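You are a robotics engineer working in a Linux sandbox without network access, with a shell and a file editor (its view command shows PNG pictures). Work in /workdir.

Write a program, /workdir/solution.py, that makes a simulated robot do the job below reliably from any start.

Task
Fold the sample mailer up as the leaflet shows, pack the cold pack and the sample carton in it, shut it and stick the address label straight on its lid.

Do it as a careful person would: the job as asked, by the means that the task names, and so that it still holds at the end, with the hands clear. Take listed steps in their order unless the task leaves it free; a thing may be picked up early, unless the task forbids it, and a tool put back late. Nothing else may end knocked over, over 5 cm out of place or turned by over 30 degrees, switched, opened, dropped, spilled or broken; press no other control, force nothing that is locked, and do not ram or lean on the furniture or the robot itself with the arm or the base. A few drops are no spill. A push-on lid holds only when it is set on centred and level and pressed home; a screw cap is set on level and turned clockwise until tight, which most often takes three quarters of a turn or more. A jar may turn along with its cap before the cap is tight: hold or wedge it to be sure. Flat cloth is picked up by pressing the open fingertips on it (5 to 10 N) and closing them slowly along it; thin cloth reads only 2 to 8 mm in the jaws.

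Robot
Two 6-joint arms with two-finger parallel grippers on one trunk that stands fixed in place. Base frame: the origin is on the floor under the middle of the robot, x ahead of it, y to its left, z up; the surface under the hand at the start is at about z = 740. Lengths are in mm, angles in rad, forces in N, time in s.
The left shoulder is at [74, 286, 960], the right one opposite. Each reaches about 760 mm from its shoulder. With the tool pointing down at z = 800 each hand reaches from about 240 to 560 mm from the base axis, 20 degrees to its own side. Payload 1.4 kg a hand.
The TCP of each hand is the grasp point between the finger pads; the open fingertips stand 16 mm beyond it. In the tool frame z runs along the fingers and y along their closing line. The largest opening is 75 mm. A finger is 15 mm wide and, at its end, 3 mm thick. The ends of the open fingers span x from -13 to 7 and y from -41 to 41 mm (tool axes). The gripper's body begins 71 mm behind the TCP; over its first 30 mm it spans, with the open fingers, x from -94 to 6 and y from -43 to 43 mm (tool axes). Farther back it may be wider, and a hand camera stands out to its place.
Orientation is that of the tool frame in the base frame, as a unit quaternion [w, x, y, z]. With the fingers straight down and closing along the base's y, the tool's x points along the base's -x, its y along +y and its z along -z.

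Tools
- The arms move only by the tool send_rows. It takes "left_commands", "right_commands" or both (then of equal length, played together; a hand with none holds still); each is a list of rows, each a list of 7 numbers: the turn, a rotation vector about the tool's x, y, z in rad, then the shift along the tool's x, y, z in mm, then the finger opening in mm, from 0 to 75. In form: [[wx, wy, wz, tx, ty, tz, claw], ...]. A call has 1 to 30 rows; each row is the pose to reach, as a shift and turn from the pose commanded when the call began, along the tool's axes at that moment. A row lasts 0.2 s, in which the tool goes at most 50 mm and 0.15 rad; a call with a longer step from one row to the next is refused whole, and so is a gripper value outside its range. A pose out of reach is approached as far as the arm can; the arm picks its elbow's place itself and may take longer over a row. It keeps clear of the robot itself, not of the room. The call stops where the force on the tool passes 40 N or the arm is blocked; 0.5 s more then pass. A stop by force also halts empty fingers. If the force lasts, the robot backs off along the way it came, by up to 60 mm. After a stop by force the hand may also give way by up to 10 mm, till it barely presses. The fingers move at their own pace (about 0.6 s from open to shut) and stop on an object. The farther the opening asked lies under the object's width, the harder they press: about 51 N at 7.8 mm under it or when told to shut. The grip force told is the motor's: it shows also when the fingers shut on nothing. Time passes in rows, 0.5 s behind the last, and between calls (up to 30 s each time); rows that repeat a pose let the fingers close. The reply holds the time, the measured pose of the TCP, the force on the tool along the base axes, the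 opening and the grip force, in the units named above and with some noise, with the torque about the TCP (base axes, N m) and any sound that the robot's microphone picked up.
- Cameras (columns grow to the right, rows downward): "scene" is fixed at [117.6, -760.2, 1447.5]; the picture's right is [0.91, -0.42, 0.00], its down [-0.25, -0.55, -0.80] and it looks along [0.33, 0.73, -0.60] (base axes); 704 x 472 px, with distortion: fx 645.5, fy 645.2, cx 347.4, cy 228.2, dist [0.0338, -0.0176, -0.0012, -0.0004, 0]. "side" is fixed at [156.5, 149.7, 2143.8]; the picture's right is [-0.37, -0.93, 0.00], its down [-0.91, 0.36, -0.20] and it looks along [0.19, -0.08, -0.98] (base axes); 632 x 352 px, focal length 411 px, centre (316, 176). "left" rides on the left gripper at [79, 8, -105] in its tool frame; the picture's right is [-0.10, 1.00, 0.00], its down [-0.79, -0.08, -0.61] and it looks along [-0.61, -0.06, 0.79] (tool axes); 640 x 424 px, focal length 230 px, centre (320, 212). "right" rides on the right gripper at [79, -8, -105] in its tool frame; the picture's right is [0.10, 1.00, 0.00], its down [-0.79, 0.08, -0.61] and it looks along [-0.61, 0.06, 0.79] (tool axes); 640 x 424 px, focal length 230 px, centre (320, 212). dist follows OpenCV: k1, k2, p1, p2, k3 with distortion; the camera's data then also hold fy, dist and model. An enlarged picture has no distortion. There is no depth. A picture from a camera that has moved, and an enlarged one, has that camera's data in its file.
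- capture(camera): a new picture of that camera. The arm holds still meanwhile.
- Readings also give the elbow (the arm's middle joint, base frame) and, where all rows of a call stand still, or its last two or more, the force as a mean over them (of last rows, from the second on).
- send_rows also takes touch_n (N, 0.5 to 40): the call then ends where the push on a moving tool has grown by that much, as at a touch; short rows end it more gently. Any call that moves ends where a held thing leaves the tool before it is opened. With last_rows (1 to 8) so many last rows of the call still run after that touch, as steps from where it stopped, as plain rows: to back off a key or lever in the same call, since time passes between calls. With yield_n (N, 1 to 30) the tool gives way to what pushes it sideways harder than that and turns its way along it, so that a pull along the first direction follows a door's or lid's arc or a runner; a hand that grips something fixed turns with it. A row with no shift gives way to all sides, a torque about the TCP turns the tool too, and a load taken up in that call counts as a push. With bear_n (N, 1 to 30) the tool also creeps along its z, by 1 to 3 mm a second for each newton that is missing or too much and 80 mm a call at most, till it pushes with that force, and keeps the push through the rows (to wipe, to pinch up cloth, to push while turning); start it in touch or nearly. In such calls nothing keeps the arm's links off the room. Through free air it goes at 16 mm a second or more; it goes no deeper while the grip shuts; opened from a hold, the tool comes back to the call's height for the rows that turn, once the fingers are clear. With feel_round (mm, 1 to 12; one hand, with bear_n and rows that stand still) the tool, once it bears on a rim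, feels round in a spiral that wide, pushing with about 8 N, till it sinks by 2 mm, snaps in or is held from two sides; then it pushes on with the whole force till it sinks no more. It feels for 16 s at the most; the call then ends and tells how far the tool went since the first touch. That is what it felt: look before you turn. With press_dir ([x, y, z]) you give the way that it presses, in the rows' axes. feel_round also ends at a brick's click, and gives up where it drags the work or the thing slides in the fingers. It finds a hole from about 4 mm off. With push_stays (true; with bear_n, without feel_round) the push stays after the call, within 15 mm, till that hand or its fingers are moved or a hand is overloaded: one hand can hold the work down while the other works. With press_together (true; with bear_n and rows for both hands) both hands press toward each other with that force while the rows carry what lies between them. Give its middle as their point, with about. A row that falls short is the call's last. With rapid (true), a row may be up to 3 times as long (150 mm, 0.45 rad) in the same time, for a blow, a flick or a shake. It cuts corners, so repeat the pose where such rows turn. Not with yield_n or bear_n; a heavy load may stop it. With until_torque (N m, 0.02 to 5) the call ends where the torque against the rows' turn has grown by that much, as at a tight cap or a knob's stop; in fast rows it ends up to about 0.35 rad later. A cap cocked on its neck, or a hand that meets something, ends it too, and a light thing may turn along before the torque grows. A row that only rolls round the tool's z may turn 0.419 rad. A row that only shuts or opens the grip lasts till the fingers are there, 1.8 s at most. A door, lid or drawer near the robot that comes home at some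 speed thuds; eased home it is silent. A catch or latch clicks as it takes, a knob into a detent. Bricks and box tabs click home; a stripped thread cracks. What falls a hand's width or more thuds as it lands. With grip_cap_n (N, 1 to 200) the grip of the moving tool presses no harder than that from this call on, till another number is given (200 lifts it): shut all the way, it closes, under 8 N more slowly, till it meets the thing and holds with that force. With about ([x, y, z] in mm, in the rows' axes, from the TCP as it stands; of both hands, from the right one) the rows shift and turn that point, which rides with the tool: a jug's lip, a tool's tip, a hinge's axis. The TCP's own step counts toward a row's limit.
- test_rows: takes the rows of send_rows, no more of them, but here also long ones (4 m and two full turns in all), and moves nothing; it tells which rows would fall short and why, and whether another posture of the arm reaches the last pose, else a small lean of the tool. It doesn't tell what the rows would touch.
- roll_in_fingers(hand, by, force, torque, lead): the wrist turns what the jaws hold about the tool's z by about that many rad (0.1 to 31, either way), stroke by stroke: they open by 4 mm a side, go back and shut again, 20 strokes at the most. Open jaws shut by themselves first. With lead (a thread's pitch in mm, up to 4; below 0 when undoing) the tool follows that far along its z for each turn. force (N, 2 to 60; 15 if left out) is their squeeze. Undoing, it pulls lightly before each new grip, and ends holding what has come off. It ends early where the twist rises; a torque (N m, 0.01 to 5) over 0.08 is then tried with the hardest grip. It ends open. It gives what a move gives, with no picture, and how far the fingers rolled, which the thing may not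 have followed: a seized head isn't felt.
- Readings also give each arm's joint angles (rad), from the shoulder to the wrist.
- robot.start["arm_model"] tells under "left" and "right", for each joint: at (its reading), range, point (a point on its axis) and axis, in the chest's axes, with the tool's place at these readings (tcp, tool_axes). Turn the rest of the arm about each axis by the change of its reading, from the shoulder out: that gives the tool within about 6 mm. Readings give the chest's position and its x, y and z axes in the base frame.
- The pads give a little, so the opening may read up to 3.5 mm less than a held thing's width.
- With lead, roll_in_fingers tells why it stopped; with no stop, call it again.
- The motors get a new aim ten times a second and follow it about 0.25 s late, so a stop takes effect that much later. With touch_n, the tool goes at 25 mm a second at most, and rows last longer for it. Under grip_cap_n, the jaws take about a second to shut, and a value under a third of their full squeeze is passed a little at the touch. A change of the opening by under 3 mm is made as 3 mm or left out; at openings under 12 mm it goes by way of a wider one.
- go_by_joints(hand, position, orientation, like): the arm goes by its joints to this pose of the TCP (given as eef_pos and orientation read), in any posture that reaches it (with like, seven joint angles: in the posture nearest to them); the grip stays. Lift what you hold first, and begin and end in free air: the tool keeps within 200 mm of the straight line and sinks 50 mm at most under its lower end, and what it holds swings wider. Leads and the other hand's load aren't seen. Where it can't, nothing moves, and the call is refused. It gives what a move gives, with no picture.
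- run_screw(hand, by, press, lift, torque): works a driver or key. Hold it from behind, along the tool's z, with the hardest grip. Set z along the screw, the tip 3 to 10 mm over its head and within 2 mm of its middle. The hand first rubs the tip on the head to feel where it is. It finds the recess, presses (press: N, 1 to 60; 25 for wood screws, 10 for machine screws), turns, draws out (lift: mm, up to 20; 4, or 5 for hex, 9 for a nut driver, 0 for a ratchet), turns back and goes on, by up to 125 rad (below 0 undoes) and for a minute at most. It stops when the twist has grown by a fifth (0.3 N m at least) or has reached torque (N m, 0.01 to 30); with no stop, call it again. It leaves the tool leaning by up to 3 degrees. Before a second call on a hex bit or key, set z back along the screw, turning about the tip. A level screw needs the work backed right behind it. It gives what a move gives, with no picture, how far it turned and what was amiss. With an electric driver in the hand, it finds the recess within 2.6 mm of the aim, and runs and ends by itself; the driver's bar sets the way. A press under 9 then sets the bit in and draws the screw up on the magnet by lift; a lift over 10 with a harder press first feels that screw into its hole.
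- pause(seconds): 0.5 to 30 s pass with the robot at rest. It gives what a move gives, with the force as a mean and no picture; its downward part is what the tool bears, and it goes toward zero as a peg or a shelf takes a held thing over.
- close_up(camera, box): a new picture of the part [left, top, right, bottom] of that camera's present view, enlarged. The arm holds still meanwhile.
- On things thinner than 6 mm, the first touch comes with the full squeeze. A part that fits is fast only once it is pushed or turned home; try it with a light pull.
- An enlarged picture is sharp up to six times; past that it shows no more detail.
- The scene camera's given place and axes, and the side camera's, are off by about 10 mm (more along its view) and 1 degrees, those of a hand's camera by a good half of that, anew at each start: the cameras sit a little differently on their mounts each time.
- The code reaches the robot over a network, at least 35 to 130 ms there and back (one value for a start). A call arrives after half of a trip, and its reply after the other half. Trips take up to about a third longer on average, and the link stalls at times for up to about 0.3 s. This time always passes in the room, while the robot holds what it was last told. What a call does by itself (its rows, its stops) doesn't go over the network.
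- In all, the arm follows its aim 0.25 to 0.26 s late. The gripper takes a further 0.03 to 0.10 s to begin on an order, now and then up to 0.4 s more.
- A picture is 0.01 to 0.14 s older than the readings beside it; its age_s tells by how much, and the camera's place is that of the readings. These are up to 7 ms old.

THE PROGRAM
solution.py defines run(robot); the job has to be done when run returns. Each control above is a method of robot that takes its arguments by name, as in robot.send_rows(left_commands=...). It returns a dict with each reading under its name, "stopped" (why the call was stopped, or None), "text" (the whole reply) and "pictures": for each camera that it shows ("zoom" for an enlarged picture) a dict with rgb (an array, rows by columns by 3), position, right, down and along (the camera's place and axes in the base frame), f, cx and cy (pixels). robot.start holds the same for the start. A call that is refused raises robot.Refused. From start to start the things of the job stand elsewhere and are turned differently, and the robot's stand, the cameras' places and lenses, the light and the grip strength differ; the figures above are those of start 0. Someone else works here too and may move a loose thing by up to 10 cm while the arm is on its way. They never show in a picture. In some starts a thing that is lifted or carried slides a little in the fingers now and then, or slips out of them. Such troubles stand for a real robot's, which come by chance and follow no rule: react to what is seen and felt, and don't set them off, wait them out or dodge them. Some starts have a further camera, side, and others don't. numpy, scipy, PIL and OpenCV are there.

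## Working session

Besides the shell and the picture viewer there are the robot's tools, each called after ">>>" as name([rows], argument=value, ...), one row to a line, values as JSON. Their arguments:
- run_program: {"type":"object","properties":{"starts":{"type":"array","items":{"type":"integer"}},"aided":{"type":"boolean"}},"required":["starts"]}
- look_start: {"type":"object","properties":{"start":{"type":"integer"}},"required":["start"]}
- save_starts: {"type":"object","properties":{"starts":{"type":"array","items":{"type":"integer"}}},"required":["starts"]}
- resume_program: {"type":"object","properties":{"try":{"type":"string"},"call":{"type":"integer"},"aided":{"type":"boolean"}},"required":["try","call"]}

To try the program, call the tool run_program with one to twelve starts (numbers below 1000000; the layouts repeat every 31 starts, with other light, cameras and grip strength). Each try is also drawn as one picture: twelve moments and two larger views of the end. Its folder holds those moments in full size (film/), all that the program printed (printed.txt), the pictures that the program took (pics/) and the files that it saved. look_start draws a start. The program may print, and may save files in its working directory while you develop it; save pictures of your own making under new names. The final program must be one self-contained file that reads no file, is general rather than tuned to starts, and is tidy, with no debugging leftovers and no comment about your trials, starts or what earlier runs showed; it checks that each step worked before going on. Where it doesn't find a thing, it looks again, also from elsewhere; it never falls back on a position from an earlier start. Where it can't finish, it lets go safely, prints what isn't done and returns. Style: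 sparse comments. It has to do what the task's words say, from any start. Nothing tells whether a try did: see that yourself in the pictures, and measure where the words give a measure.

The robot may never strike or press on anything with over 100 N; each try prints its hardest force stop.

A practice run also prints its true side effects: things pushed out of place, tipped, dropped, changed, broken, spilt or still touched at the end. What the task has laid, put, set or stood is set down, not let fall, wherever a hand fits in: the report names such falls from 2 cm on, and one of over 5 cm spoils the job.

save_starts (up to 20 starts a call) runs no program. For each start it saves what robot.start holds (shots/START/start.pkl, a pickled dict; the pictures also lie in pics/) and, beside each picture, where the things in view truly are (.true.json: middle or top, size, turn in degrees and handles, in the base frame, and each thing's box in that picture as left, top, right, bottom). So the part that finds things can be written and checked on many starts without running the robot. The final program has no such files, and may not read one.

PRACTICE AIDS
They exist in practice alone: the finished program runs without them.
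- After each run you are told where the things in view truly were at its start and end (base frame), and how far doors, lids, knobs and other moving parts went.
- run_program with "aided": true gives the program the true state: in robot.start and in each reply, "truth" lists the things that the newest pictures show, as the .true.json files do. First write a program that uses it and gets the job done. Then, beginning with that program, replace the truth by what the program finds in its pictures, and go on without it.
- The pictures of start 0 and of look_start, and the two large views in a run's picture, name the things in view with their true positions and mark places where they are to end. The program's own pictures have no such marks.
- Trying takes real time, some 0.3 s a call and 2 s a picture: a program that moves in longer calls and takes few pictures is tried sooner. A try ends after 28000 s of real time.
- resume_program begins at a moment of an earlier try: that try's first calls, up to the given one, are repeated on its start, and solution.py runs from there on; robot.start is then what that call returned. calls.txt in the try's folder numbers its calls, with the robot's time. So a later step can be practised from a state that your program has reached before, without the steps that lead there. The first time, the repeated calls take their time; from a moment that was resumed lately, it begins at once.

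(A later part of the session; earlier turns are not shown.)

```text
truly, parts that move: sample mailer right front ear turns from 90 (shut) to 0 (open) degrees: -0 at the start, -0 to 172 on the way, 89.5 at the end; sample mailer left front ear turns from 90 (shut) to 0 (open) degrees: -0 at the start, -0 to 172 on the way, 89.5 at the end; sample mailer front wall turns from 90 (shut) to 0 (open) degrees: 0 at the start, 0 to 91.1 on the way, 89.4 at the end; sample mailer right wall top turns from 90 (shut) to 0 (open) degrees: 0 at the start, -0.3 to 99.4 on the way, 90.1 at the end; sample mailer right outer wall turns from 90 (shut) to 0 (open) degrees: -0 at the start, -0 to 90.5 on the way, 89.6 at the end; sample mailer right inner wall turns from 90 (shut) to 0 (open) degrees: 0 at the start, 0 to 109 on the way, 89.2 at the end; sample mailer left wall top turns from 90 (shut) to 0 (open) degrees: 0 at the start, 0 to 97 on the way, 89.1 at the end; sample mailer left outer wall turns from 90 (shut) to 0 (open) degrees: -0 at the start, -6.7 to 90.6 on the way, 89.6 at the end
[219] stop in take_front<raise_walls stopped in row 5 (left hand): the held thing left the tool; the commanded pose is now the measured one
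[354] stop in roll_side<roll_sides stopped in row 6 (left hand): the held thing left the tool; the commanded pose is now the measured one
[554] failed fold_flaps gaps 59.8 59.8 FW90 BW90 TK68 LFE90 LBE90 LO90 LT90 LI90 LW103 RFE90 RBE90 RO90 RT90 RI90 RW65
[598] stop in lower_lid<shut_lid stopped in row 3 (left hand): the held thing left the tool; the commanded pose is now the measured one
[602] stop in lower_lid<shut_lid stopped in row 9 (left hand): the held thing left the tool; the commanded pose is now the measured one
done calls 706 pics 249 1989s

start 65: the program ran to its end; ended at 1406 s after 766 calls; force stops 1, the hardest at 40 N; side effects: none; picture: runs/103_start65/film.png
truly, at the start (base frame, mm): sample mailer middle [540.0, -55.0, 741.0], turned 63.0 degrees; cold pack middle [505.0, 376.0, 749.0], turned 177.0 degrees; sample mailer inside top [537.0, -53.0, 743.0], turned 63.0 degrees; sample carton middle [487.0, 210.0, 749.0], turned 154.0 degrees; address label middle [432.0, -361.0, 816.0], turned -118.0 degrees; sample mailer tuck flap middle [304.0, 63.0, 741.0], turned to -0.0 degrees (shut 90.0, open 0.0); sample mailer right lid wing middle [424.0, 115.0, 741.0], turned to 0.0 degrees (shut 90.0, open 0.0); sample mailer lid middle [380.0, 25.0, 741.0], turned to -0.0 degrees (shut 90.0, open 0.0); label feeder middle [486.0, -389.0, 777.0], turned -118.0 degrees; sample mailer left lid wing middle [334.0, -64.0, 741.0], turned to 0.0 degrees (shut 90.0, open 0.0); sample mailer right back ear middle [510.0, 84.0, 741.0], turned to 0.0 degrees (shut 90.0, open 0.0); sample mailer back wall middle [459.0, -14.0, 741.0], turned to -0.0 degrees (shut 90.0, open 0.0); sample mailer left back ear middle [411.0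, -114.0, 741.0], turned to 0.0 degrees (shut 90.0, open 0.0); sample mailer right outer wall middle [594.0, 52.0, 741.0], turned to -0.0 degrees (shut 90.0, open 0.0); sample mailer right wall top middle [610.0, 84.0, 741.0], turned to 0.0 degrees (shut 90.0, open 0.0); sample mailer right inner wall middle [625.0, 114.0, 741.0], turned to 0.0 degrees (shut 90.0, open 0.0)
truly, at the end (base frame, mm): sample mailer middle [393.0, 93.0, 741.0], turned -75.0 degrees; cold pack middle [400.0, 57.0, 752.0], turned -165.0 degrees; sample mailer inside top [397.0, 94.0, 743.0], turned -75.0 degrees; sample carton middle [391.0, 126.0, 752.0], turned -165.0 degrees; address label middle [397.0, 84.0, 804.0], turned -83.0 degrees; label feeder middle [485.0, -389.0, 777.0], turned -118.0 degrees; sample mailer left wall top middle [370.0, 175.0, 805.0], turned to 89.1 degrees (shut 90.0, open 0.0); sample mailer left front ear middle [338.0, 166.0, 772.0], turned to 89.5 degrees (shut 90.0, open 0.0); sample mailer left outer wall middle [369.0, 178.0, 773.0], turned to 89.6 degrees (shut 90.0, open 0.0); sample mailer left inner wall middle [371.0, 171.0, 774.0], turned to 90.2 degrees (shut 90.0, open 0.0); sample mailer left back ear middle [401.0, 183.0, 771.0], turned to 89.5 degrees (shut 90.0, open 0.0); sample mailer left lid wing middle [375.0, 162.0, 779.0], turned to 103.2 degrees (shut 90.0, open 0.0); sample mailer lid middle [393.0, 93.0, 802.0], turned to 91.5 degrees (shut 90.0, open 0.0); sample mailer front wall middle [335.0, 77.0, 773.0], turned to 89.4 degrees (shut 90.0, open 0.0); sample mailer tuck flap middle [338.0, 78.0, 772.0], turned to 88.1 degrees (shut 90.0, open 0.0)
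truly, parts that move: sample mailer tuck flap turns from 90 (shut) to 0 (open) degrees: -0 at the start, -0 to 136.7 on the way, 88.1 at the end; sample mailer right lid wing turns from 90 (shut) to 0 (open) degrees: 0 at the start, -3.5 to 152.3 on the way, 89.1 at the end; sample mailer lid turns from 90 (shut) to 0 (open) degrees: -0 at the start, -1.2 to 91.5 on the way, 91.5 at the end; sample mailer left lid wing turns from 90 (shut) to 0 (open) degrees: 0 at the start, 0 to 172 on the way, 103.2 at the end; sample mailer right back ear turns from 90 (shut) to 0 (open) degrees: 0 at the start, -40 to 172 on the way, 89.9 at the end; sample mailer back wall turns from 90 (shut) to 0 (open) degrees: -0 at the start, -0.1 to 150.9 on the way, 90.8 at the end; sample mailer left back ear turns from 90 (shut) to 0 (open) degrees: 0 at the start, -37.7 to 172 on the way, 89.5 at the end; sample mailer right outer wall turns from 90 (shut) to 0 (open) degrees: -0 at the start, -0 to 90.5 on the way, 89.6 at the end
[301] stop in take_front<raise_walls stopped in row 4 (left hand): the held thing left the tool; the commanded pose is now the measured one
[436] stop in roll_side<roll_sides stopped in row 6 (left hand): the held thing left the tool; the commanded pose is now the measured one
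[474] stop in seat_tabs<roll_side stopped in row 7 (right hand): the force on the tool passed its limit at 40 N (the readings are from after the
ENDED in 9 sticking the label on: Trouble('the label does not lie straight on the lid') calls 766 pics 239 2001s

start 66: the program ran to its end; ended at 1370 s after 735 calls; force stops 0; side effects: none; picture: runs/103_start66/film.png
truly, at the start (base frame, mm): sample mailer middle [474.0, 64.0, 741.0], turned 138.0 degrees; cold pack middle [613.0, 269.0, 749.0], turned -15.0 degrees; sample mailer inside top [471.0, 61.0, 743.0], turned 138.0 degrees; sample carton middle [504.0, 356.0, 749.0], turned 10.0 degrees; address label middle [655.0, -391.0, 816.0], turned -56.0 degrees; sample mailer right lid wing middle [279.0, -4.0, 741.0], turned to 0.0 degrees (shut 90.0, open 0.0); sample mailer tuck flap middle [299.0, -134.0, 741.0], turned to -0.0 degrees (shut 90.0, open 0.0); sample mailer lid middle [355.0, -70.0, 741.0], turned to -0.0 degrees (shut 90.0, open 0.0); sample mailer right back ear middle [332.0, 71.0, 741.0], turned to 0.0 degrees (shut 90.0, open 0.0); sample mailer back wall middle [414.0, -4.0, 741.0], turned to -0.0 degrees (shut 90.0, open 0.0); sample mailer left lid wing middle [430.0, -137.0, 741.0], turned to 0.0 degrees (shut 90.0, open 0.0); sample mailer left back ear middle [498.0, -77.0, 741.0], turned to 0.0 degrees (shut 90.0, open 0.0); sample mailer right outer wall middle [384.0, 143.0, 741.0], turned to -0.0 degrees (shut 90.0, open 0.0); sample mailer right wall top middle [358.0, 167.0, 741.0], turned to 0.0 degrees (shut 90.0, open 0.0); sample mailer right inner wall middle [333.0, 189.0, 741.0], turned to 0.0 degrees (shut 90.0, open 0.0); sample mailer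 left outer wall middle [564.0, -16.0, 741.0], turned to -0.0 degrees (shut 90.0, open 0.0)
truly, at the end (base frame, mm): sample mailer middle [395.0, 83.0, 741.0], turned -73.0 degrees; cold pack middle [411.0, 48.0, 752.0], turned 17.0 degrees; sample mailer inside top [399.0, 84.0, 743.0], turned -73.0 degrees; sample carton middle [389.0, 110.0, 752.0], turned 17.0 degrees; address label middle [403.0, 61.0, 804.0], turned -68.0 degrees; sample mailer left wall top middle [371.0, 164.0, 805.0], turned to 89.3 degrees (shut 90.0, open 0.0); sample mailer left outer wall middle [370.0, 167.0, 773.0], turned to 89.6 degrees (shut 90.0, open 0.0); sample mailer left front ear middle [339.0, 154.0, 772.0], turned to 89.5 degrees (shut 90.0, open 0.0); sample mailer left inner wall middle [372.0, 160.0, 774.0], turned to 90.1 degrees (shut 90.0, open 0.0); sample mailer left back ear middle [402.0, 173.0, 771.0], turned to 89.5 degrees (shut 90.0, open 0.0); sample mailer left lid wing middle [375.0, 151.0, 779.0], turned to 103.2 degrees (shut 90.0, open 0.0); sample mailer lid middle [396.0, 83.0, 802.0], turned to 91.2 degrees (shut 90.0, open 0.0)
truly, parts that move: sample mailer right lid wing turns from 90 (shut) to 0 (open) degrees: 0 at the start, 0 to 147.1 on the way, 89.1 at the end; sample mailer tuck flap turns from 90 (shut) to 0 (open) degrees: -0 at the start, -0 to 134.2 on the way, 88.4 at the end; sample mailer lid turns from 90 (shut) to 0 (open) degrees: -0 at the start, -0.6 to 91.3 on the way, 91.2 at the end; sample mailer right back ear turns from 90 (shut) to 0 (open) degrees: 0 at the start, -33.4 to 172 on the way, 89.5 at the end; sample mailer back wall turns from 90 (shut) to 0 (open) degrees: -0 at the start, -3.4 to 149.3 on the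 way, 91.1 at the end; sample mailer left lid wing turns from 90 (shut) to 0 (open) degrees: 0 at the start, 0 to 172 on the way, 103.2 at the end; sample mailer left back ear turns from 90 (shut) to 0 (open) degrees: 0 at the start, -32.3 to 172 on the way, 89.5 at the end; sample mailer right outer wall turns from 90 (shut) to 0 (open) degrees: -0 at the start, -0 to 90.4 on the way, 89.6 at the end

done calls 735 pics 250 2035s

start 68: the program ran to its end; ended at 1275 s after 664 calls; force stops 0; side effects: none; picture: runs/103_start68/film.png
truly, at the start (base frame, mm): sample mailer middle [407.0, -3.0, 741.0], turned -98.0 degrees; cold pack middle [558.0, 307.0, 749.0], turned -143.0 degrees; sample mailer inside top [411.0, -4.0, 743.0], turned -98.0 degrees; sample carton middle [386.0, 350.0, 749.0], turned 45.0 degrees; address label middle [641.0, -278.0, 816.0], turned -96.0 degrees; sample mailer right front ear middle [303.0, -101.0, 741.0], turned to -0.0 degrees (shut 90.0, open 0.0); sample mailer left front ear middle [334.0, 120.0, 741.0], turned to -0.0 degrees (shut 90.0, open 0.0); sample mailer right outer wall middle [390.0, -122.0, 741.0], turned to -0.0 degrees (shut 90.0, open 0.0); sample mailer right wall top middle [385.0, -156.0, 741.0], turned to 0.0 degrees (shut 90.0, open 0.0); sample mailer left inner wall middle [433.0, 184.0, 741.0], turned to 0.0 degrees (shut 90.0, open 0.0); sample mailer left wall top middle [428.0, 150.0, 741.0], turned to 0.0 degrees (shut 90.0, open 0.0); sample mailer right inner wall middle [380.0, -190.0, 741.0], turned to 0.0 degrees (shut 90.0, open 0.0); sample mailer left outer wall middle [424.0, 116.0, 741.0], turned to -0.0 degrees (shut 90.0, open 0.0); sample mailer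 front wall middle [317.0, 10.0, 741.0], turned to 0.0 degrees (shut 90.0, open 0.0); sample mailer right back ear middle [479.0, -126.0, 741.0], turned to 0.0 degrees (shut 90.0, open 0.0); sample mailer left back ear middle [511.0, 94.0, 741.0], turned to 0.0 degrees (shut 90.0, open 0.0)
truly, at the end (base frame, mm): sample mailer middle [390.0, 72.0, 741.0], turned -78.0 degrees; cold pack middle [403.0, 36.0, 752.0], turned -169.0 degrees; sample mailer inside top [394.0, 73.0, 743.0], turned -78.0 degrees; sample carton middle [390.0, 99.0, 752.0], turned 11.0 degrees; address label middle [397.0, 54.0, 804.0], turned -78.0 degrees; sample mailer left wall top middle [373.0, 156.0, 805.0], turned to 89.4 degrees (shut 90.0, open 0.0); sample mailer left front ear middle [341.0, 149.0, 772.0], turned to 89.5 degrees (shut 90.0, open 0.0); sample mailer left outer wall middle [372.0, 159.0, 773.0], turned to 89.6 degrees (shut 90.0, open 0.0); sample mailer left inner wall middle [374.0, 152.0, 774.0], turned to 89.9 degrees (shut 90.0, open 0.0); sample mailer left back ear middle [404.0, 162.0, 771.0], turned to 89.5 degrees (shut 90.0, open 0.0); sample mailer left lid wing middle [376.0, 143.0, 779.0], turned to 103.2 degrees (shut 90.0, open 0.0)
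truly, parts that move: sample mailer right front ear turns from 90 (shut) to 0 (open) degrees: -0 at the start, -0 to 172 on the way, 89.5 at the end; sample mailer left front ear turns from 90 (shut) to 0 (open) degrees: -0 at the start, -0 to 172 on the way, 89.5 at the end; sample mailer right outer wall turns from 90 (shut) to 0 (open) degrees: -0 at the start, -0 to 90.5 on the way, 89.6 at the end; sample mailer right wall top turns from 90 (shut) to 0 (open) degrees: 0 at the start, -0.3 to 99.5 on the way, 89.7 at the end; sample mailer left inner wall turns from 90 (shut) to 0 (open) degrees: 0 at the start, 0 to 110.2 on the way, 89.9 at the end; sample mailer left wall top turns from 90 (shut) to 0 (open) degrees: 0 at the start, 0 to 91.1 on the way, 89.4 at the end; sample mailer right inner wall turns from 90 (shut) to 0 (open) degrees: 0 at the start, 0 to 111.1 on the way, 89.7 at the end; sample mailer left outer wall turns from 90 (shut) to 0 (open) degrees: -0 at the start, -8.2 to 90.6 on the way, 89.6 at the end
[389] stop in roll_side<roll_sides stopped in row 6 (right hand): the held thing left the tool; the commanded pose is now the measured one
done calls 664 pics 227 1892s

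start 72: the program ran to its end; ended at 1467 s after 749 calls; force stops 0; side effects: none; picture: runs/103_start72/film.png
truly, at the start (base frame, mm): sample mailer middle [465.0, 17.0, 741.0], turned 121.0 degrees; cold pack middle [508.0, 386.0, 749.0], turned -133.0 degrees; sample mailer inside top [461.0, 14.0, 743.0], turned 121.0 degrees; sample carton middle [340.0, 332.0, 749.0], turned -120.0 degrees; address label middle [486.0, -392.0, 816.0], turned -127.0 degrees; sample mailer lid middle [311.0, -77.0, 741.0], turned to -0.0 degrees (shut 90.0, open 0.0); sample mailer right inner wall middle [366.0, 178.0, 741.0], turned to 0.0 degrees (shut 90.0, open 0.0); sample mailer tuck flap middle [238.0, -121.0, 741.0], turned to -0.0 degrees (shut 90.0, open 0.0); sample mailer left lid wing middle [363.0, -163.0, 741.0], turned to 0.0 degrees (shut 90.0, open 0.0); sample mailer back wall middle [387.0, -31.0, 741.0], turned to -0.0 degrees (shut 90.0, open 0.0); sample mailer right wall top middle [384.0, 149.0, 741.0], turned to 0.0 degrees (shut 90.0, open 0.0); sample mailer right lid wing middle [258.0, 9.0, 741.0], turned to 0.0 degrees (shut 90.0, open 0.0); sample mailer left back ear middle [446.0, -125.0, 741.0], turned to 0.0 degrees (shut 90.0, open 0.0); sample mailer right outer wall middle [402.0, 119.0, 741.0], turned to -0.0 degrees (shut 90.0, open 0.0); sample mailer right back ear middle [331.0, 65.0, 741.0], turned to 0.0 degrees (shut 90.0, open 0.0); sample mailer right front ear middle [483.0, 158.0, 741.0], turned to -0.0 degrees (shut 90.0, open 0.0)
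truly, at the end (base frame, mm): sample mailer middle [382.0, 65.0, 741.0], turned -78.0 degrees; cold pack middle [393.0, 29.0, 752.0], turned -169.0 degrees; sample mailer inside top [386.0, 66.0, 743.0], turned -78.0 degrees; sample carton middle [384.0, 96.0, 752.0], turned -168.0 degrees; address label middle [389.0, 51.0, 804.0], turned -78.0 degrees; label feeder middle [535.0, -429.0, 777.0], turned -127.0 degrees; sample mailer left wall top middle [363.0, 149.0, 805.0], turned to 89.8 degrees (shut 90.0, open 0.0); sample mailer left front ear middle [331.0, 141.0, 772.0], turned to 89.5 degrees (shut 90.0, open 0.0); sample mailer left outer wall middle [363.0, 152.0, 773.0], turned to 89.6 degrees (shut 90.0, open 0.0); sample mailer left inner wall middle [364.0, 145.0, 774.0], turned to 89.5 degrees (shut 90.0, open 0.0); sample mailer left back ear middle [395.0, 155.0, 771.0], turned to 89.5 degrees (shut 90.0, open 0.0); sample mailer left lid wing middle [367.0, 135.0, 779.0], turned to 103.2 degrees (shut 90.0, open 0.0)
truly, parts that move: sample mailer lid turns from 90 (shut) to 0 (open) degrees: -0 at the start, -0.7 to 91.2 on the way, 91.2 at the end; sample mailer right inner wall turns from 90 (shut) to 0 (open) degrees: 0 at the start, 0 to 106.7 on the way, 89.8 at the end; sample mailer tuck flap turns from 90 (shut) to 0 (open) degrees: -0 at the start, -0 to 136.8 on the way, 88.4 at the end; sample mailer left lid wing turns from 90 (shut) to 0 (open) degrees: 0 at the start, 0 to 172 on the way, 103.2 at the end; sample mailer back wall turns from 90 (shut) to 0 (open) degrees: -0 at the start, -4.7 to 150.2 on the way, 91.1 at the end; sample mailer right wall top turns from 90 (shut) to 0 (open) degrees: 0 at the start, -0.3 to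 99.3 on the way, 89.6 at the end; sample mailer right lid wing turns from 90 (shut) to 0 (open) degrees: 0 at the start, -2.6 to 150.1 on the way, 89.1 at the end; sample mailer left back ear turns from 90 (shut) to 0 (open) degrees: 0 at the start, -33.9 to 172 on the way, 89.5 at the end

done calls 749 pics 243 2099s
```

```bash
cd /workdir; cp -r src tmp/src_103; ls runs | tail -15; cat dev/lg.sh; wc -l src/*.py
```

```text
100_start60
101_start60
102_start60
103_start62
103_start64
103_start65
103_start66
103_start68
103_start71
103_start72
103_start73
103_start74
103_start80
103_start83
103_start88
#!/bin/bash
# lg.sh RUN [from-pattern] [m]   (m: with moves)
f=/workdir/runs/$1/log.txt
sed -n "/${2:-=====}/,\$p" $f | grep -v -E '^\s+(File|~|\^)|^    [a-zA-Z~^]|^!! look|^Traceback' | { [ -z "$3" ] && grep -v -E '^   m[0-9]' || cat; } | sed -E 's/ (LFE|LBE|RFE|RBE|LO|RO|LT|LI|RT|RI|FW|BW)(8[7-9]|9[0-3])\b//g; s/  +/ /g; s/\[ /[/g; s/ le ri sc si//; s/ [0-9.]+s$//; s/ \| off$//' | cut -c1-170
   218 src/a_geom.py
   211 src/b_arm.py
   269 src/c_vis.py
   109 src/d_cal.py
    72 src/e_box.py
   162 src/e_fit.py
   140 src/f_room.py
    89 src/f_way.py
   292 src/g_bench.py
   261 src/h_setup.py
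   387 src/i_fold.py
   133 src/j_pack.py
   133 src/k_shut.py
   249 src/l_label.py
    41 src/m_run.py
  2766 total
```

```bash
cd /workdir; cat src/l_label.py
```

```text
# ---------------------------------------------------------------- the label

LABEL_PLACE = shift(15, 0, 65.5)
# Edges of the label, by the heading toward them, with the slopes at which it can be set down on each.
EDGES = {90: (24, 30, 36), 0: (15, 20, 25), 180: (15, 20, 25)}


def label_grip(heading, roll, slope=0):
    """The hand's pose in the frame of the label: at the middle of its free edge or, from the side, at a corner."""
    c = np.cos(np.radians(heading))
    corner = (14 * c - 45 * np.sign(c), -10 - 9 * c * c if c * roll > 0 else -13, 0)
    return tool(corner if abs(c) > 0.4 else (0, -10, 0), heading, 90 - slope, roll)


def edge_middle(edge, inset=0):
    return rz(edge)[:, 0] * (45 - inset, 22 - inset, 0)


def tilted_label(edge, slope, height=0):
    """The label's pose in the mailer's frame, with this edge over its place on the lid."""
    return raised(LABEL_PLACE, height) @ about(edge_middle(edge), rot(np.radians(slope) * np.cross(UP, rz(edge)[:, 0])))


def bedded(edge, slope, grip):
    """The hand's pose, a little open, once it has let the label down as far as the lower finger goes."""
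    T = tilted_label(edge, slope) @ shift(0, 0, 6) @ grip
    low = tilted_label(edge, 5) @ grip
    return shift(*(low - tilted_label(edge, slope) @ grip)[:2, 3], LABEL_PLACE[2, 3] + 1 - tf(T, hull(12)[:24])[:, 2].min()) @ T


def comfort(easy):
    return min(0.5, easy, 3 * easy - 0.4) + 0.1 * easy


def takings(b):
    """The best ways to take the label, with the fingers as level as they can be: rating, hand, heading, roll, slope."""
    solids, options = [TABLETOP] + b.room.solids() + mailer_solids(b.M, b.angles), []
    for hand in HANDS:
        for roll, headings in ((90, range(25, 181, 5)), (-90, range(-5, 156, 5))):
            for heading in headings:
                poses = {slope: b.things[LABEL] @ label_grip(heading, roll, slope) for slope in range(3, 34, 3)}
                rating, slope = best((comfort(ease(hand, [T, backed(T, 30)], solids, hull(30, 80))) - slope / 40, slope)
                                     for slope, T in poses.items())
                options.append((rating, hand, heading, roll, slope))
    return sorted(options, reverse=True)[:30]


def presses(point, edge, claw):
    """Ways to set the fingertips down on a point of the lid, side by side along an edge of the label: merit, pose, opening."""
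    return [(-abs(tilt) / 300, tool(point, edge + flip, tilt) @ shift(-tilt / 6, 0, 0), claw)
            for tilt in (0, 12, -12, 24, -24, 36) for flip in (0, 180)]


def pins(edge, slope):
    """Ways to pin the label by the edge that it stands on."""
    places = [tf(tilted_label(edge, slope), edge_middle(edge, 12) + (x, 0, 0)) for x in ((0, 28, -28) if edge == 90 else (0,))]
    return presses(places[0], edge, 44 if edge == 90 else 20) + [
        (-0.1 - tilt / 400, tool(place, heading, tilt, roll) @ shift(-6, 0, 0), 0)
        for tilt in (20, 40) for roll in (0, 60, -60) for place in places for heading in range(0, 360, 30)]


def easiest(hand, M, options, solids):
    """The best of such ways with the mailer at M: rating, pose, opening."""
    found = -9, None, 0
    for merit, T, claw in options:
        if 1 + merit > found[0]:
            found = best([found, (merit + ease(hand, [M @ T, raised(M @ T, 40)], solids, hull(claw, 40)), M @ T, claw)])
    return found


def plan_label(b, M, ways):
    """How easily the label goes to the lid at M; the way to take it, the edge to set down and the slope for that."""
    solids, options, found = [TABLETOP] + b.room.solids() + mailer_solids(M, b.angles), [], (-99,)
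    for taking, hand, heading, roll, slope in ways:
        grip = label_grip(heading, roll)
        for edge in (edge for edge in EDGES if abs(edge - heading) < 65):
            for tilt in EDGES[edge]:
                above, low = M @ tilted_label(edge, tilt, 25) @ grip, M @ bedded(edge, tilt, grip)
                easy = min(ease(hand, [above, low], solids, hull(12, 80)), distances(tf(low, hull(12, 24)), solids) / 3)
                options.append((taking + comfort(easy) - (above - low)[2, 3] / 150 - max(0, tilt - 24) / 100, (hand, heading, roll, slope), edge, tilt))
    for rating, (hand, heading, roll, slope), edge, tilt in sorted(options, reverse=True)[:40]:
        if rating + comfort(0.6) > found[0]:
            arm = b.rig.arms[hand]
            beside = arm.solids(arm.solve(M @ tilted_label(edge, tilt) @ label_grip(heading, roll)), 12)
            pinning = easiest(other(hand), M, pins(edge, tilt), solids + beside)[0]
            found = best([found, (rating + comfort(min(0.6, pinning - 0.2)), (hand, heading, roll, slope), edge, tilt)])
    return found


def pushed_on(M, hand, length):
    """Where the shut mailer gets when the hand pushes its own end of the front wall on by this length."""
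    return M @ shift(0, length, 0) @ about((-62 * SIDE[hand], -60, 0), rz(-0.3 * length * SIDE[hand]))


def turn_mailer(b, ways):
    """Turns the shut mailer toward the hand that is to lay the label, if that makes it easier; tells whether it has."""
    options = [(plan_label(b, b.M, ways)[0] + 0.15, None, 0)]
    for hand in HANDS:
        for pushes in ((30,), (60,), (60, 30), (60, 60)):
            M = functools.reduce(lambda M, length: pushed_on(M, hand, length), pushes, b.M)
            if distances(mailer_points(M, b.angles), b.room.solids()) > 25:
                options.append((plan_label(b, M, ways)[0] - sum(pushes) / 600, hand, pushes[0]))
    _, hand, length = best(options)
    if hand:
        start = tool((-62, -82, 35), 0, 35)
        b.approach(hand, 0, raised(start, 55), to(start, 10))
        b.do(hand, [to(shift(0, 18 + length, 0) @ start, 5, (0, 1, 0), hold=1), to(start, 12), to(raised(start, 55), 20)])
        b.M = pushed_on(b.M, hand, length)
        b.look(HANDS)
    return hand is not None


def peel_label(b, hand, heading, roll, slope):
    T = b.things[LABEL] @ label_grip(heading, roll, slope)
    b.travel(other(hand), park(other(hand)))
    b.travel(hand, backed(T, 32), 30)
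    for goal in (backed(T, 32), T):
        b.rig.follow(hand, [to(goal, 6, hold=1)], free=True)
        if apart(b.rig.tip(hand), goal)[0] > 12:
            b.rig.follow(hand, [to(raised(backed(T, 40), 30), 12)])
            b.look(HANDS)
            raise Miss(f"something is in the {hand} hand's way")
        b.rig.settle(hand, 1.5)
    b.rig.follow(hand, [to(claw=14, hold=2), to(claw=0, hold=5)])
    b.rig.follow(hand, [to(raised(T, 10), 2), to(raised(backed(T, 15), 45), 6)])


def drooping(grip, sag):
    """Points round the label as it hangs on both sides of the fingers; sag is that of an 80 mm length."""
    x, y = edge_points([rectangle(-45, 45, -22, 22)], 5)[0].T
    out = x - grip[0, 3]
    free = 45 - grip[0, 3] * np.sign(out)
    slope = sag * out * (6 * free ** 2 - 4 * free * abs(out) + out ** 2) / (3 * 80 ** 4)
    return np.c_[x - 0.57 * slope ** 2 * out, y, -slope * out]


def fit_held(view, tip, grip):
    """The hand's pose in the frame of the label that it holds, from the label's outline; None where that does not show."""
    T = tip @ inv(grip)
    scale = apart(T, view.pose)[0] / view.focal[0]
    disc = cv2.getStructuringElement(cv2.MORPH_ELLIPSE, (2 * int(5 / scale) + 1,) * 2)
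    mask = cv2.morphologyEx(view.mask("white").astype(np.uint8), cv2.MORPH_CLOSE, disc)
    field = scale * (cv2.distanceTransform(1 - mask, cv2.DIST_L2, 5) - cv2.distanceTransform(mask, cv2.DIST_L2, 5))

    def misses(v):
        return sample(field, view.project(tf(T @ flat(*v[:3], 0), drooping(grip, v[3]))))

    v, firmness = vec(0, 0, 0, 9), np.diag([0.05, 0.05, 0.1, 0.01])
    for reach in np.repeat((20, 10, 5, 2, 1), 4):
        r = misses(v)
        J = np.stack([misses(v + e) - misses(v - e) for e in np.eye(4) / 2], 1)
        w = 1 / (1 + (r / reach) ** 2) ** 2
        v -= np.linalg.solve(J.T @ (J * w[:, None]) + firmness, J.T @ (w * r) + firmness @ (v - (0, 0, 0, 9)))
    return inv(flat(*v[:3], 0)) @ grip if np.mean(abs(misses(v)) < 1) > 0.6 else None


def bring_label(b, hand, grip, above):
    """Carries the label to this pose over the lid; gives the grip as the other hand's camera shows it, else None."""
    for _ in range(3):
        if b.carry(hand, b.M @ above @ grip, tf(inv(grip), corners_of(LABEL)), 0) and b.lies_still():
            break
        b.rig.follow(hand, [to(raised(b.rig.arms[hand].goal, 30), 12)], free=True)
        b.look([other(hand)])
    for headings in ((15, 0, 30, 45), (-30, -15, -45)):
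        b.lookout(other(hand), headings)
        view = b.rig.zoom(other(hand), tf(b.rig.tip(hand) @ inv(grip), 1.9 * corners_of(LABEL)))
        seen = view and fit_held(view, b.rig.tip(hand), grip)
        if seen is not None:
            return seen
    return None


def press_label(b, hand, options, push=-8 * UP):
    """Sets the fingertips down on the label in the easiest of these ways; tells whether they bear on it."""
    rating, T, claw = easiest(hand, b.M, options, b.solids(hand))
    if rating < -0.4:
        return False
    b.travel(hand, raised(T, 35), claw)
    b.rig.follow(hand, [to(raised(T, 9), 8, hold=1)], free=True)
    b.rig.settle(hand, 2)
    return b.rig.follow(hand, [to(T, 2), to(force=push / 2, hold=1), to(force=push, hold=2)])


def lay_label(b, hand, grip, edge, tilt):
    """Sets the label down on its edge, where the other hand pins it while the fingers let it down and draw out."""
    touching, helper = tilted_label(edge, tilt), other(hand)
    b.rig.follow(hand, [to(b.M @ raised(touching, 17) @ grip, 4, hold=1)], free=True)
    b.rig.settle(hand, 1.5)
    b.rig.follow(hand, [to(b.M @ touching @ grip, 2, hold=1)])
    options, uphill = pins(edge, tilt), -b.M[:3, :3] @ rz(edge)[:, 0]
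    while not press_label(b, helper, options, 4 * (np.tan(np.radians(max(0, tilt - 20))) * uphill - UP)):
        b.rig.follow(helper, [to(raised(b.rig.tip(helper), 30), 12)])
        options = [option for option in options if option[2] == 0 and apart(b.M @ option[1], b.rig.tip(helper))[1] > 0.5]
        if easiest(helper, b.M, options, b.solids(helper))[0] < 0:
            raise Trouble("the label cannot be pinned down")
    low = b.M @ bedded(edge, tilt, grip)
    away = unit((low - b.rig.tip(helper))[:3, 3] * (1, 1, 0))
    b.rig.follow(hand, [to(b.M @ touching @ shift(0, 0, 6) @ grip, 3, claw=12, hold=3), to(low, 2, hold=1)])
    b.rig.follow(helper, [to(raised(b.rig.arms[helper].goal, -4), 2, -8 * UP, hold=2)])
    b.rig.follow(hand, [to(shift(*30 * away) @ low, 2, hold=1), to(shift(*36 * away + 40 * UP) @ low, 8)])
    b.lift_off(helper)
    b.travel(hand, park(hand))


def label_on_lid(b, hands):
    """The label's pose in the mailer's frame if it lies on the lid, else None."""
    b.look(hands)
    for hand in hands:
        for headings in ((15, 0, 30, 45), (-30, -15, -45)):
            b.lookout(hand, headings)
            seen = sight_near(b, hand, LABEL, b.M @ LABEL_PLACE)
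            if seen is not None:
                return flat(*(inv(b.M) @ seen)[:2, 3], wrap(yaw_of(inv(b.M) @ seen), 180), LABEL_PLACE[2, 3])
    return None


def rub_label(b, hand, place):
    for y, claw in ((0, 0), (0, 36), (-12, 68), (12, 68)):
        press_label(b, hand, presses(tf(place, (0, y, 0.5)), 90, claw))
        b.lift_off(hand)


@insisting("the label did not come onto the lid")
def stick_label(b):
    for last in (False, False, True):
        find(b, LABEL)
        ways = takings(b)
        if last or not turn_mailer(b, ways):
            break
    _, (hand, heading, roll, slope), edge, tilt = plan_label(b, b.M, ways)
    peel_label(b, hand, heading, roll, slope)
    grip = label_grip(heading, roll)
    for first in (True, False, False):
        seen = bring_label(b, hand, grip, tilted_label(edge, tilt, 32))
        if seen is None and not first:
            break
        grip = grip if seen is None else seen
        lay_label(b, hand, grip, edge, tilt)
        place = label_on_lid(b, [other(hand)])
        if place is not None:
            break
    b.travel(hand, park(hand))
    rub_label(b, other(hand), LABEL_PLACE if place is None else place)
    place = label_on_lid(b, HANDS)
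    if place is not None and abs(yaw_of(place)) > 6:
        raise Trouble("the label does not lie straight on the lid")
    return place is not None
```

```bash
cd /workdir; dev/lg.sh 103_start71 "===== 9" m | sed -E 's/ dq.*//' | head -90
```

```text
===== 9 sticking the label on
> stick_label 618
 m619 find l [-417 -91 200] lag [-1 -1 2] F [0 0 0] g60
 m620 find r [-250 98 186] lag [2 -4 1] F [0 0 0] g60
 sight 621 find address label (569 -138 50.7) true (571 -138 -129.8) z815 tilt 0
> turn_mailer 621
 gaps 60.0 60.3
> peel_label 621 left 115 -90 6
 m622 peel_label r [-514 -222 200] lag [-3 3 -2] F [0 0 0] g60
 m624 peel_label l [238 94 79] lag [2 -2 7] F [0 0 0] g30
 m625 peel_label l [238 94 79] lag [2 -3 5] F [0 0 0] g30
 m628 settle 3 [-2.5 -2.4 5.4] [-2.1 -1.1 -1.6]
 m629 peel_label l [250 123 76] lag [1 1 7] F [0 0 0] g30
 m632 settle 3 [1.4 -0.4 7.4] [-0.7 -1. 1.5]
 m633 peel_label l [250 123 76] lag [0 0 -2] F [0 0 0] g0
 label 634 [233.7 162.8 77. ] -47.8 tilt 3
 m635 peel_label l [245 109 123] lag [-1 -4 1] F [0 0 0] g0
 label 636 [229.1 151.3 113. ] -46.8 tilt 13
 gaps 0.0 60.3
 m637 bring_label l [54 -9 111] lag [-1 1 -2] F [0 0 0] g0
 look 640 lies_still le sc si share 0.85 moved (-0.1 0.5 0.1) err (0.6 0.3 0.0) | LID91 TK88 LW103 RW89
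 m641 lookout r [-101 -7 215] lag [-3 0 -1] F [0 0 0] g60
 fit_held 642 (0.3 3.7 1.6) true (-0.7 3.2 3.3) tilt 25
 m643 lay_label l [53 -13 98] lag [1 -2 3] F [0 0 0] g0
 m646 settle 3 [-2.2 -0.9 3.4] [-0.6 -2.3 3.2]
 m647 lay_label l [53 -13 81] lag [-5 -2 -4] F [0 0 0] g0
 label 648 [19.2 5.5 77. ] 1.2 tilt 24
 m649 press_label r [13 17 106] lag [0 -2 0] F [0 0 0] g0
 m650 press_label r [13 17 80] lag [0 -2 0] F [0 0 0] g0
 m653 settle 3 [-2.4 -0.2 -0.4] [-0.8 -0.5 -1.5]
 m654 press_label r [13 17 71] lag [1 1 2] F [0 0 -4] g0
 label 655 [19.1 4.6 76. ] 3.2 tilt 25
 m656 lay_label l [53 -14 76] lag [-7 -3 -2] F [0 0 0] g12
 label 657 [22.1 4.1 72. ] 3.2 tilt 15
 m658 lay_label r [13 17 67] lag [3 2 5] F [0 0 -8] g0
 label 659 [21.1 4.3 74. ] 2.2 tilt 20
 [660] lay_label ['left hand out of reach, approached as far as the arm can: row 23 (row 23: the arm would meet the other arm; short by 5.0 mm and 0.0 rad)'] 
 m660 lay_label l [84 -28 107] lag [0 0 0] F [0 0 0] g12
 label 661 [20. 3.4 76. ] 2.2 tilt 26
 m662 lay_label r [13 17 97] lag [0 -2 2] F [0 0 0] g0
 label 663 [23.1 4. 64. ] 3.2 tilt 2
 [665] lay_label ['left hand out of reach, approached as far as the arm can: row 4 (row 4: the arm would meet the other arm; short by 14.0 mm and 0.035 rad)'] 
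 m665 lay_label l [30 26 127] lag [0 0 0] F [0 0 0] g12
 [667] lay_label ['left hand out of reach, approached as far as the arm can: row 1 (row 1: the arm would meet the other arm; short by 33.0 mm and 0.105 rad)'] 
 m667 lay_label l [25 28 124] lag [0 0 0] F [0 0 0] g12
<run_path>.Trouble: the left hand was stopped on its way

 snap end 668 (-0.8 0.0 0.1) LID91 TK88 LW103 RW89
 [670] withdraw ['left hand out of reach, approached as far as the arm can: row 1 (row 1: the arm would meet the other arm; short by 31.0 mm and 0.087 rad)'] 
 m670 withdraw l [22 23 113] lag [0 0 0] F [0 0 0] g75
 [672] withdraw ['left hand out of reach, approached as far as the arm can: row 1 (row 1: the arm would meet the other arm; short by 13.0 mm and 0.035 rad)'] 
 m672 withdraw l [17 22 110] lag [0 0 0] F [0 0 0] g75
ENDED in 9 sticking the label on: Trouble('the left hand was stopped on its way') withdraw: Trouble('the left hand was stopped on its way')
```

```bash
cd /workdir; dev/lg.sh 103_start65 "===== 9" m | sed -E 's/ dq.*//' | head -90; ls runs/103_start65
```

```text
===== 9 sticking the label on
> stick_label 681
 m682 find l [-402 -57 200] lag [-2 4 1] F [0 0 0] g60
 m683 find r [-435 -123 186] lag [1 -1 2] F [0 0 0] g60
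 sight 684 find address label (438 -354 63.4) true (442 -353 -117.2) z816 tilt 0
> turn_mailer 684
 gaps 60.0 59.8
> peel_label 684 left 55 -90 3
 m685 peel_label r [-502 -317 200] lag [0 0 -1] F [0 0 0] g60
 m687 peel_label l [381 -76 78] lag [-1 2 -1] F [0 0 0] g30
 m688 peel_label l [381 -76 78] lag [-2 1 -4] F [0 0 0] g30
 m691 settle 3 [0.2 1.9 -3.8] [-1.1 -2.9 5.4]
 m692 peel_label l [412 -69 76] lag [1 1 3] F [0 0 0] g30
 m695 settle 3 [0.9 -0.5 2.7] [-0.2 -1.1 2.9]
 m696 peel_label l [412 -69 76] lag [1 0 2] F [0 0 0] g0
 label 697 [448. -81.1 76. ] -43.3 tilt 0
 m698 peel_label l [397 -72 122] lag [2 -2 5] F [0 0 0] g0
 label 699 [431.2 -81.7 113. ] -43.3 tilt 10
 gaps 0.0 59.8
 m700 bring_label l [-22 -6 118] lag [2 4 5] F [0 0 0] g0
 look 703 lies_still le sc si share 0.83 moved (0.7 0.5 0.1) err (0.8 -0.1 -0.0) | LID91 TK88 LW103
 m704 lookout r [-135 -16 200] lag [-3 0 -1] F [0 0 0] g60
 fit_held 705 (-2.7 4.1 -2.1) true (-4.1 5.3 -4.7) tilt 37
 m706 lay_label l [-19 -11 106] lag [-4 -2 -3] F [0 0 0] g0
 m708 settle 2 [-3. 2.8 -3. ] [0.7 -0.1 0.5]
 m709 lay_label l [-19 -11 89] lag [2 1 -1] F [0 0 0] g0
 label 710 [12.9 3.4 78. ] -0.3 tilt 36
 m711 press_label r [-38 15 110] lag [-1 0 3] F [0 0 0] g0
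 m712 press_label r [-38 15 84] lag [-2 3 1] F [0 0 0] g0
 m715 settle 3 [3.3 -1.1 1.1] [-1.4 -0.3 -8.8]
 m716 press_label r [-38 15 75] lag [1 -1 1] F [0 -1 -4] g0
 label 717 [12.9 3.4 78. ] 0.7 tilt 35
 m718 lay_label l [-19 -15 76] lag [2 1 0] F [0 0 0] g12
 label 719 [10.2 1.1 71. ] -7.3 tilt 16
 m720 lay_label r [-38 15 71] lag [3 1 1] F [0 0 -8] g0
 label 721 [10.2 1.1 70. ] -7.3 tilt 14
 m722 lay_label l [-50 -32 116] lag [-6 -4 -8] F [0 0 0] g12
 label 723 [10.2 1.1 72. ] -7.3 tilt 18
 m724 lay_label r [-38 15 101] lag [0 -3 4] F [0 0 0] g0
 label 725 [9.2 1.3 64. ] -8.3 tilt 2
 m726 lay_label l [-402 -57 200] lag [-1 0 -2] F [0 0 0] g12
 m727 lookout r [-91 -33 215] lag [-2 -2 -6] F [0 0 0] g60
 look 731 label_on_lid share 0.88 moved (-0.5 -0.1 0.0) err (-0.3 -0.7 0.2) | LID91 TK88 RW89
 m732 lookout r [-135 -16 200] lag [0 -2 -2] F [0 0 0] g60
 sight 733 label_on_lid address label (400 91 -81.6) true (400 91 -82.2) z804 tilt 2
 m734 press_label r [-10 5 103] lag [1 -4 -2] F [0 0 0] g0
 m735 press_label r [-10 5 77] lag [2 -2 -1] F [0 0 0] g0
 m738 settle 3 [-2.2 1.7 -1.2] [-4. -2.2 -6.8]
 m739 press_label r [-10 5 68] lag [0 -1 -2] F [0 0 -8] g0
 m740 rub_label r [-10 5 98] lag [-1 -4 -6] F [0 0 0] g0
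 m741 press_label r [-10 5 103] lag [-3 -2 -5] F [0 0 0] g36
 m742 press_label r [-10 5 77] lag [-1 1 -1] F [0 0 0] g36
 m743 settle 1 [1.5 -0.9 -1.3] [-0. -0.3 1.3]
 m744 press_label r [-10 5 68] lag [0 -1 -1] F [0 0 -8] g36
 m745 rub_label r [-10 5 98] lag [-1 -3 -4] F [0 0 0] g36
 m746 press_label r [-8 -7 103] lag [1 -1 -1] F [0 0 0] g68
 m747 press_label r [-8 -7 77] lag [1 -1 -3] F [0 0 0] g68
 m748 settle 1 [-1.1 0.6 -2.7] [-0.6 1. 1.6]
 m749 press_label r [-8 -7 68] lag [0 0 -1] F [0 0 -8] g68
 m750 rub_label r [-8 -7 98] lag [-3 -6 -6] F [0 0 0] g68
 m751 press_label r [-11 17 103] lag [-2 0 -1] F [0 0 0] g68
 m752 press_label r [-11 17 77] lag [-1 1 -1] F [0 0 0] g68
 m752 settle 0 [0.9 -0.5 -1.3] [0.9 -0.5 -1.3]
 m753 press_label r [-11 17 68] lag [-1 0 -2] F [0 0 -8] g68
 m754 rub_label r [-11 17 98] lag [-3 -5 -2] F [0 0 0] g68
 m755 lookout l [-135 -16 200] lag [1 -3 0] F [0 0 0] g60
 m756 lookout r [-91 -33 215] lag [-2 -3 -3] F [0 0 0] g60
 look 760 label_on_lid share 0.91 moved (0.4 0.2 0.0) err (0.3 -0.4 -0.1) | LID92 LW103 RW89
 m761 lookout l [-101 -7 215] lag [0 -1 -1] F [0 0 0] g60
 sight 762 label_on_lid address label (401 91 -82.0) true (401 91 -82.2) z804 tilt 2
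<run_path>.Trouble: the label does not lie straight on the lid

 snap end 763 (-0.3 0.3 -0.0) LID92 LW103 RW89
 m764 withdraw r [-501 -317 200] lag [0 -1 -1] F [0 0 0] g60
 m765 withdraw l [-402 -57 200] lag [0 2 0] F [0 0 0] g75
 m766 withdraw r [-501 -317 200] lag [0 0 -1] F [0 0 0] g75
ENDED in 9 sticking the label on: Trouble('the label does not lie straight on the lid')
calls.txt
ck_1.pkl
ck_2.pkl
ck_3.pkl
ck_4.pkl
ck_5.pkl
ck_6.pkl
ck_7.pkl
ck_8.pkl
ck_9.pkl
film
film.png
l697.jpg
l699.jpg
l710.jpg
l717.jpg
l719.jpg
l721.jpg
l723.jpg
l725.jpg
log.txt
look194.pkl
look204.pkl
look217.pkl
look238.pkl
look251.pkl
look268.pkl
look273.pkl
look294.pkl
look299.pkl
look310.pkl
look321.pkl
look336.pkl
look350.pkl
look361.pkl
look372.pkl
look387.pkl
look401.pkl
look411.pkl
look421.pkl
look429.pkl
look448.pkl
look456.pkl
look465.pkl
look488.pkl
look496.pkl
look501.pkl
look512.pkl
look524.pkl
look528.pkl
look546.pkl
look557.pkl
look576.pkl
look587.pkl
look594.pkl
look601.pkl
look611.pkl
look620.pkl
look628.pkl
look636.pkl
look642.pkl
look667.pkl
look672.pkl
look681.pkl
look703.pkl
look731.pkl
look760.pkl
pics
printed.txt
s763_end.jpg
solution.py
stop302.jpg
stop437.jpg
stop475.jpg
```

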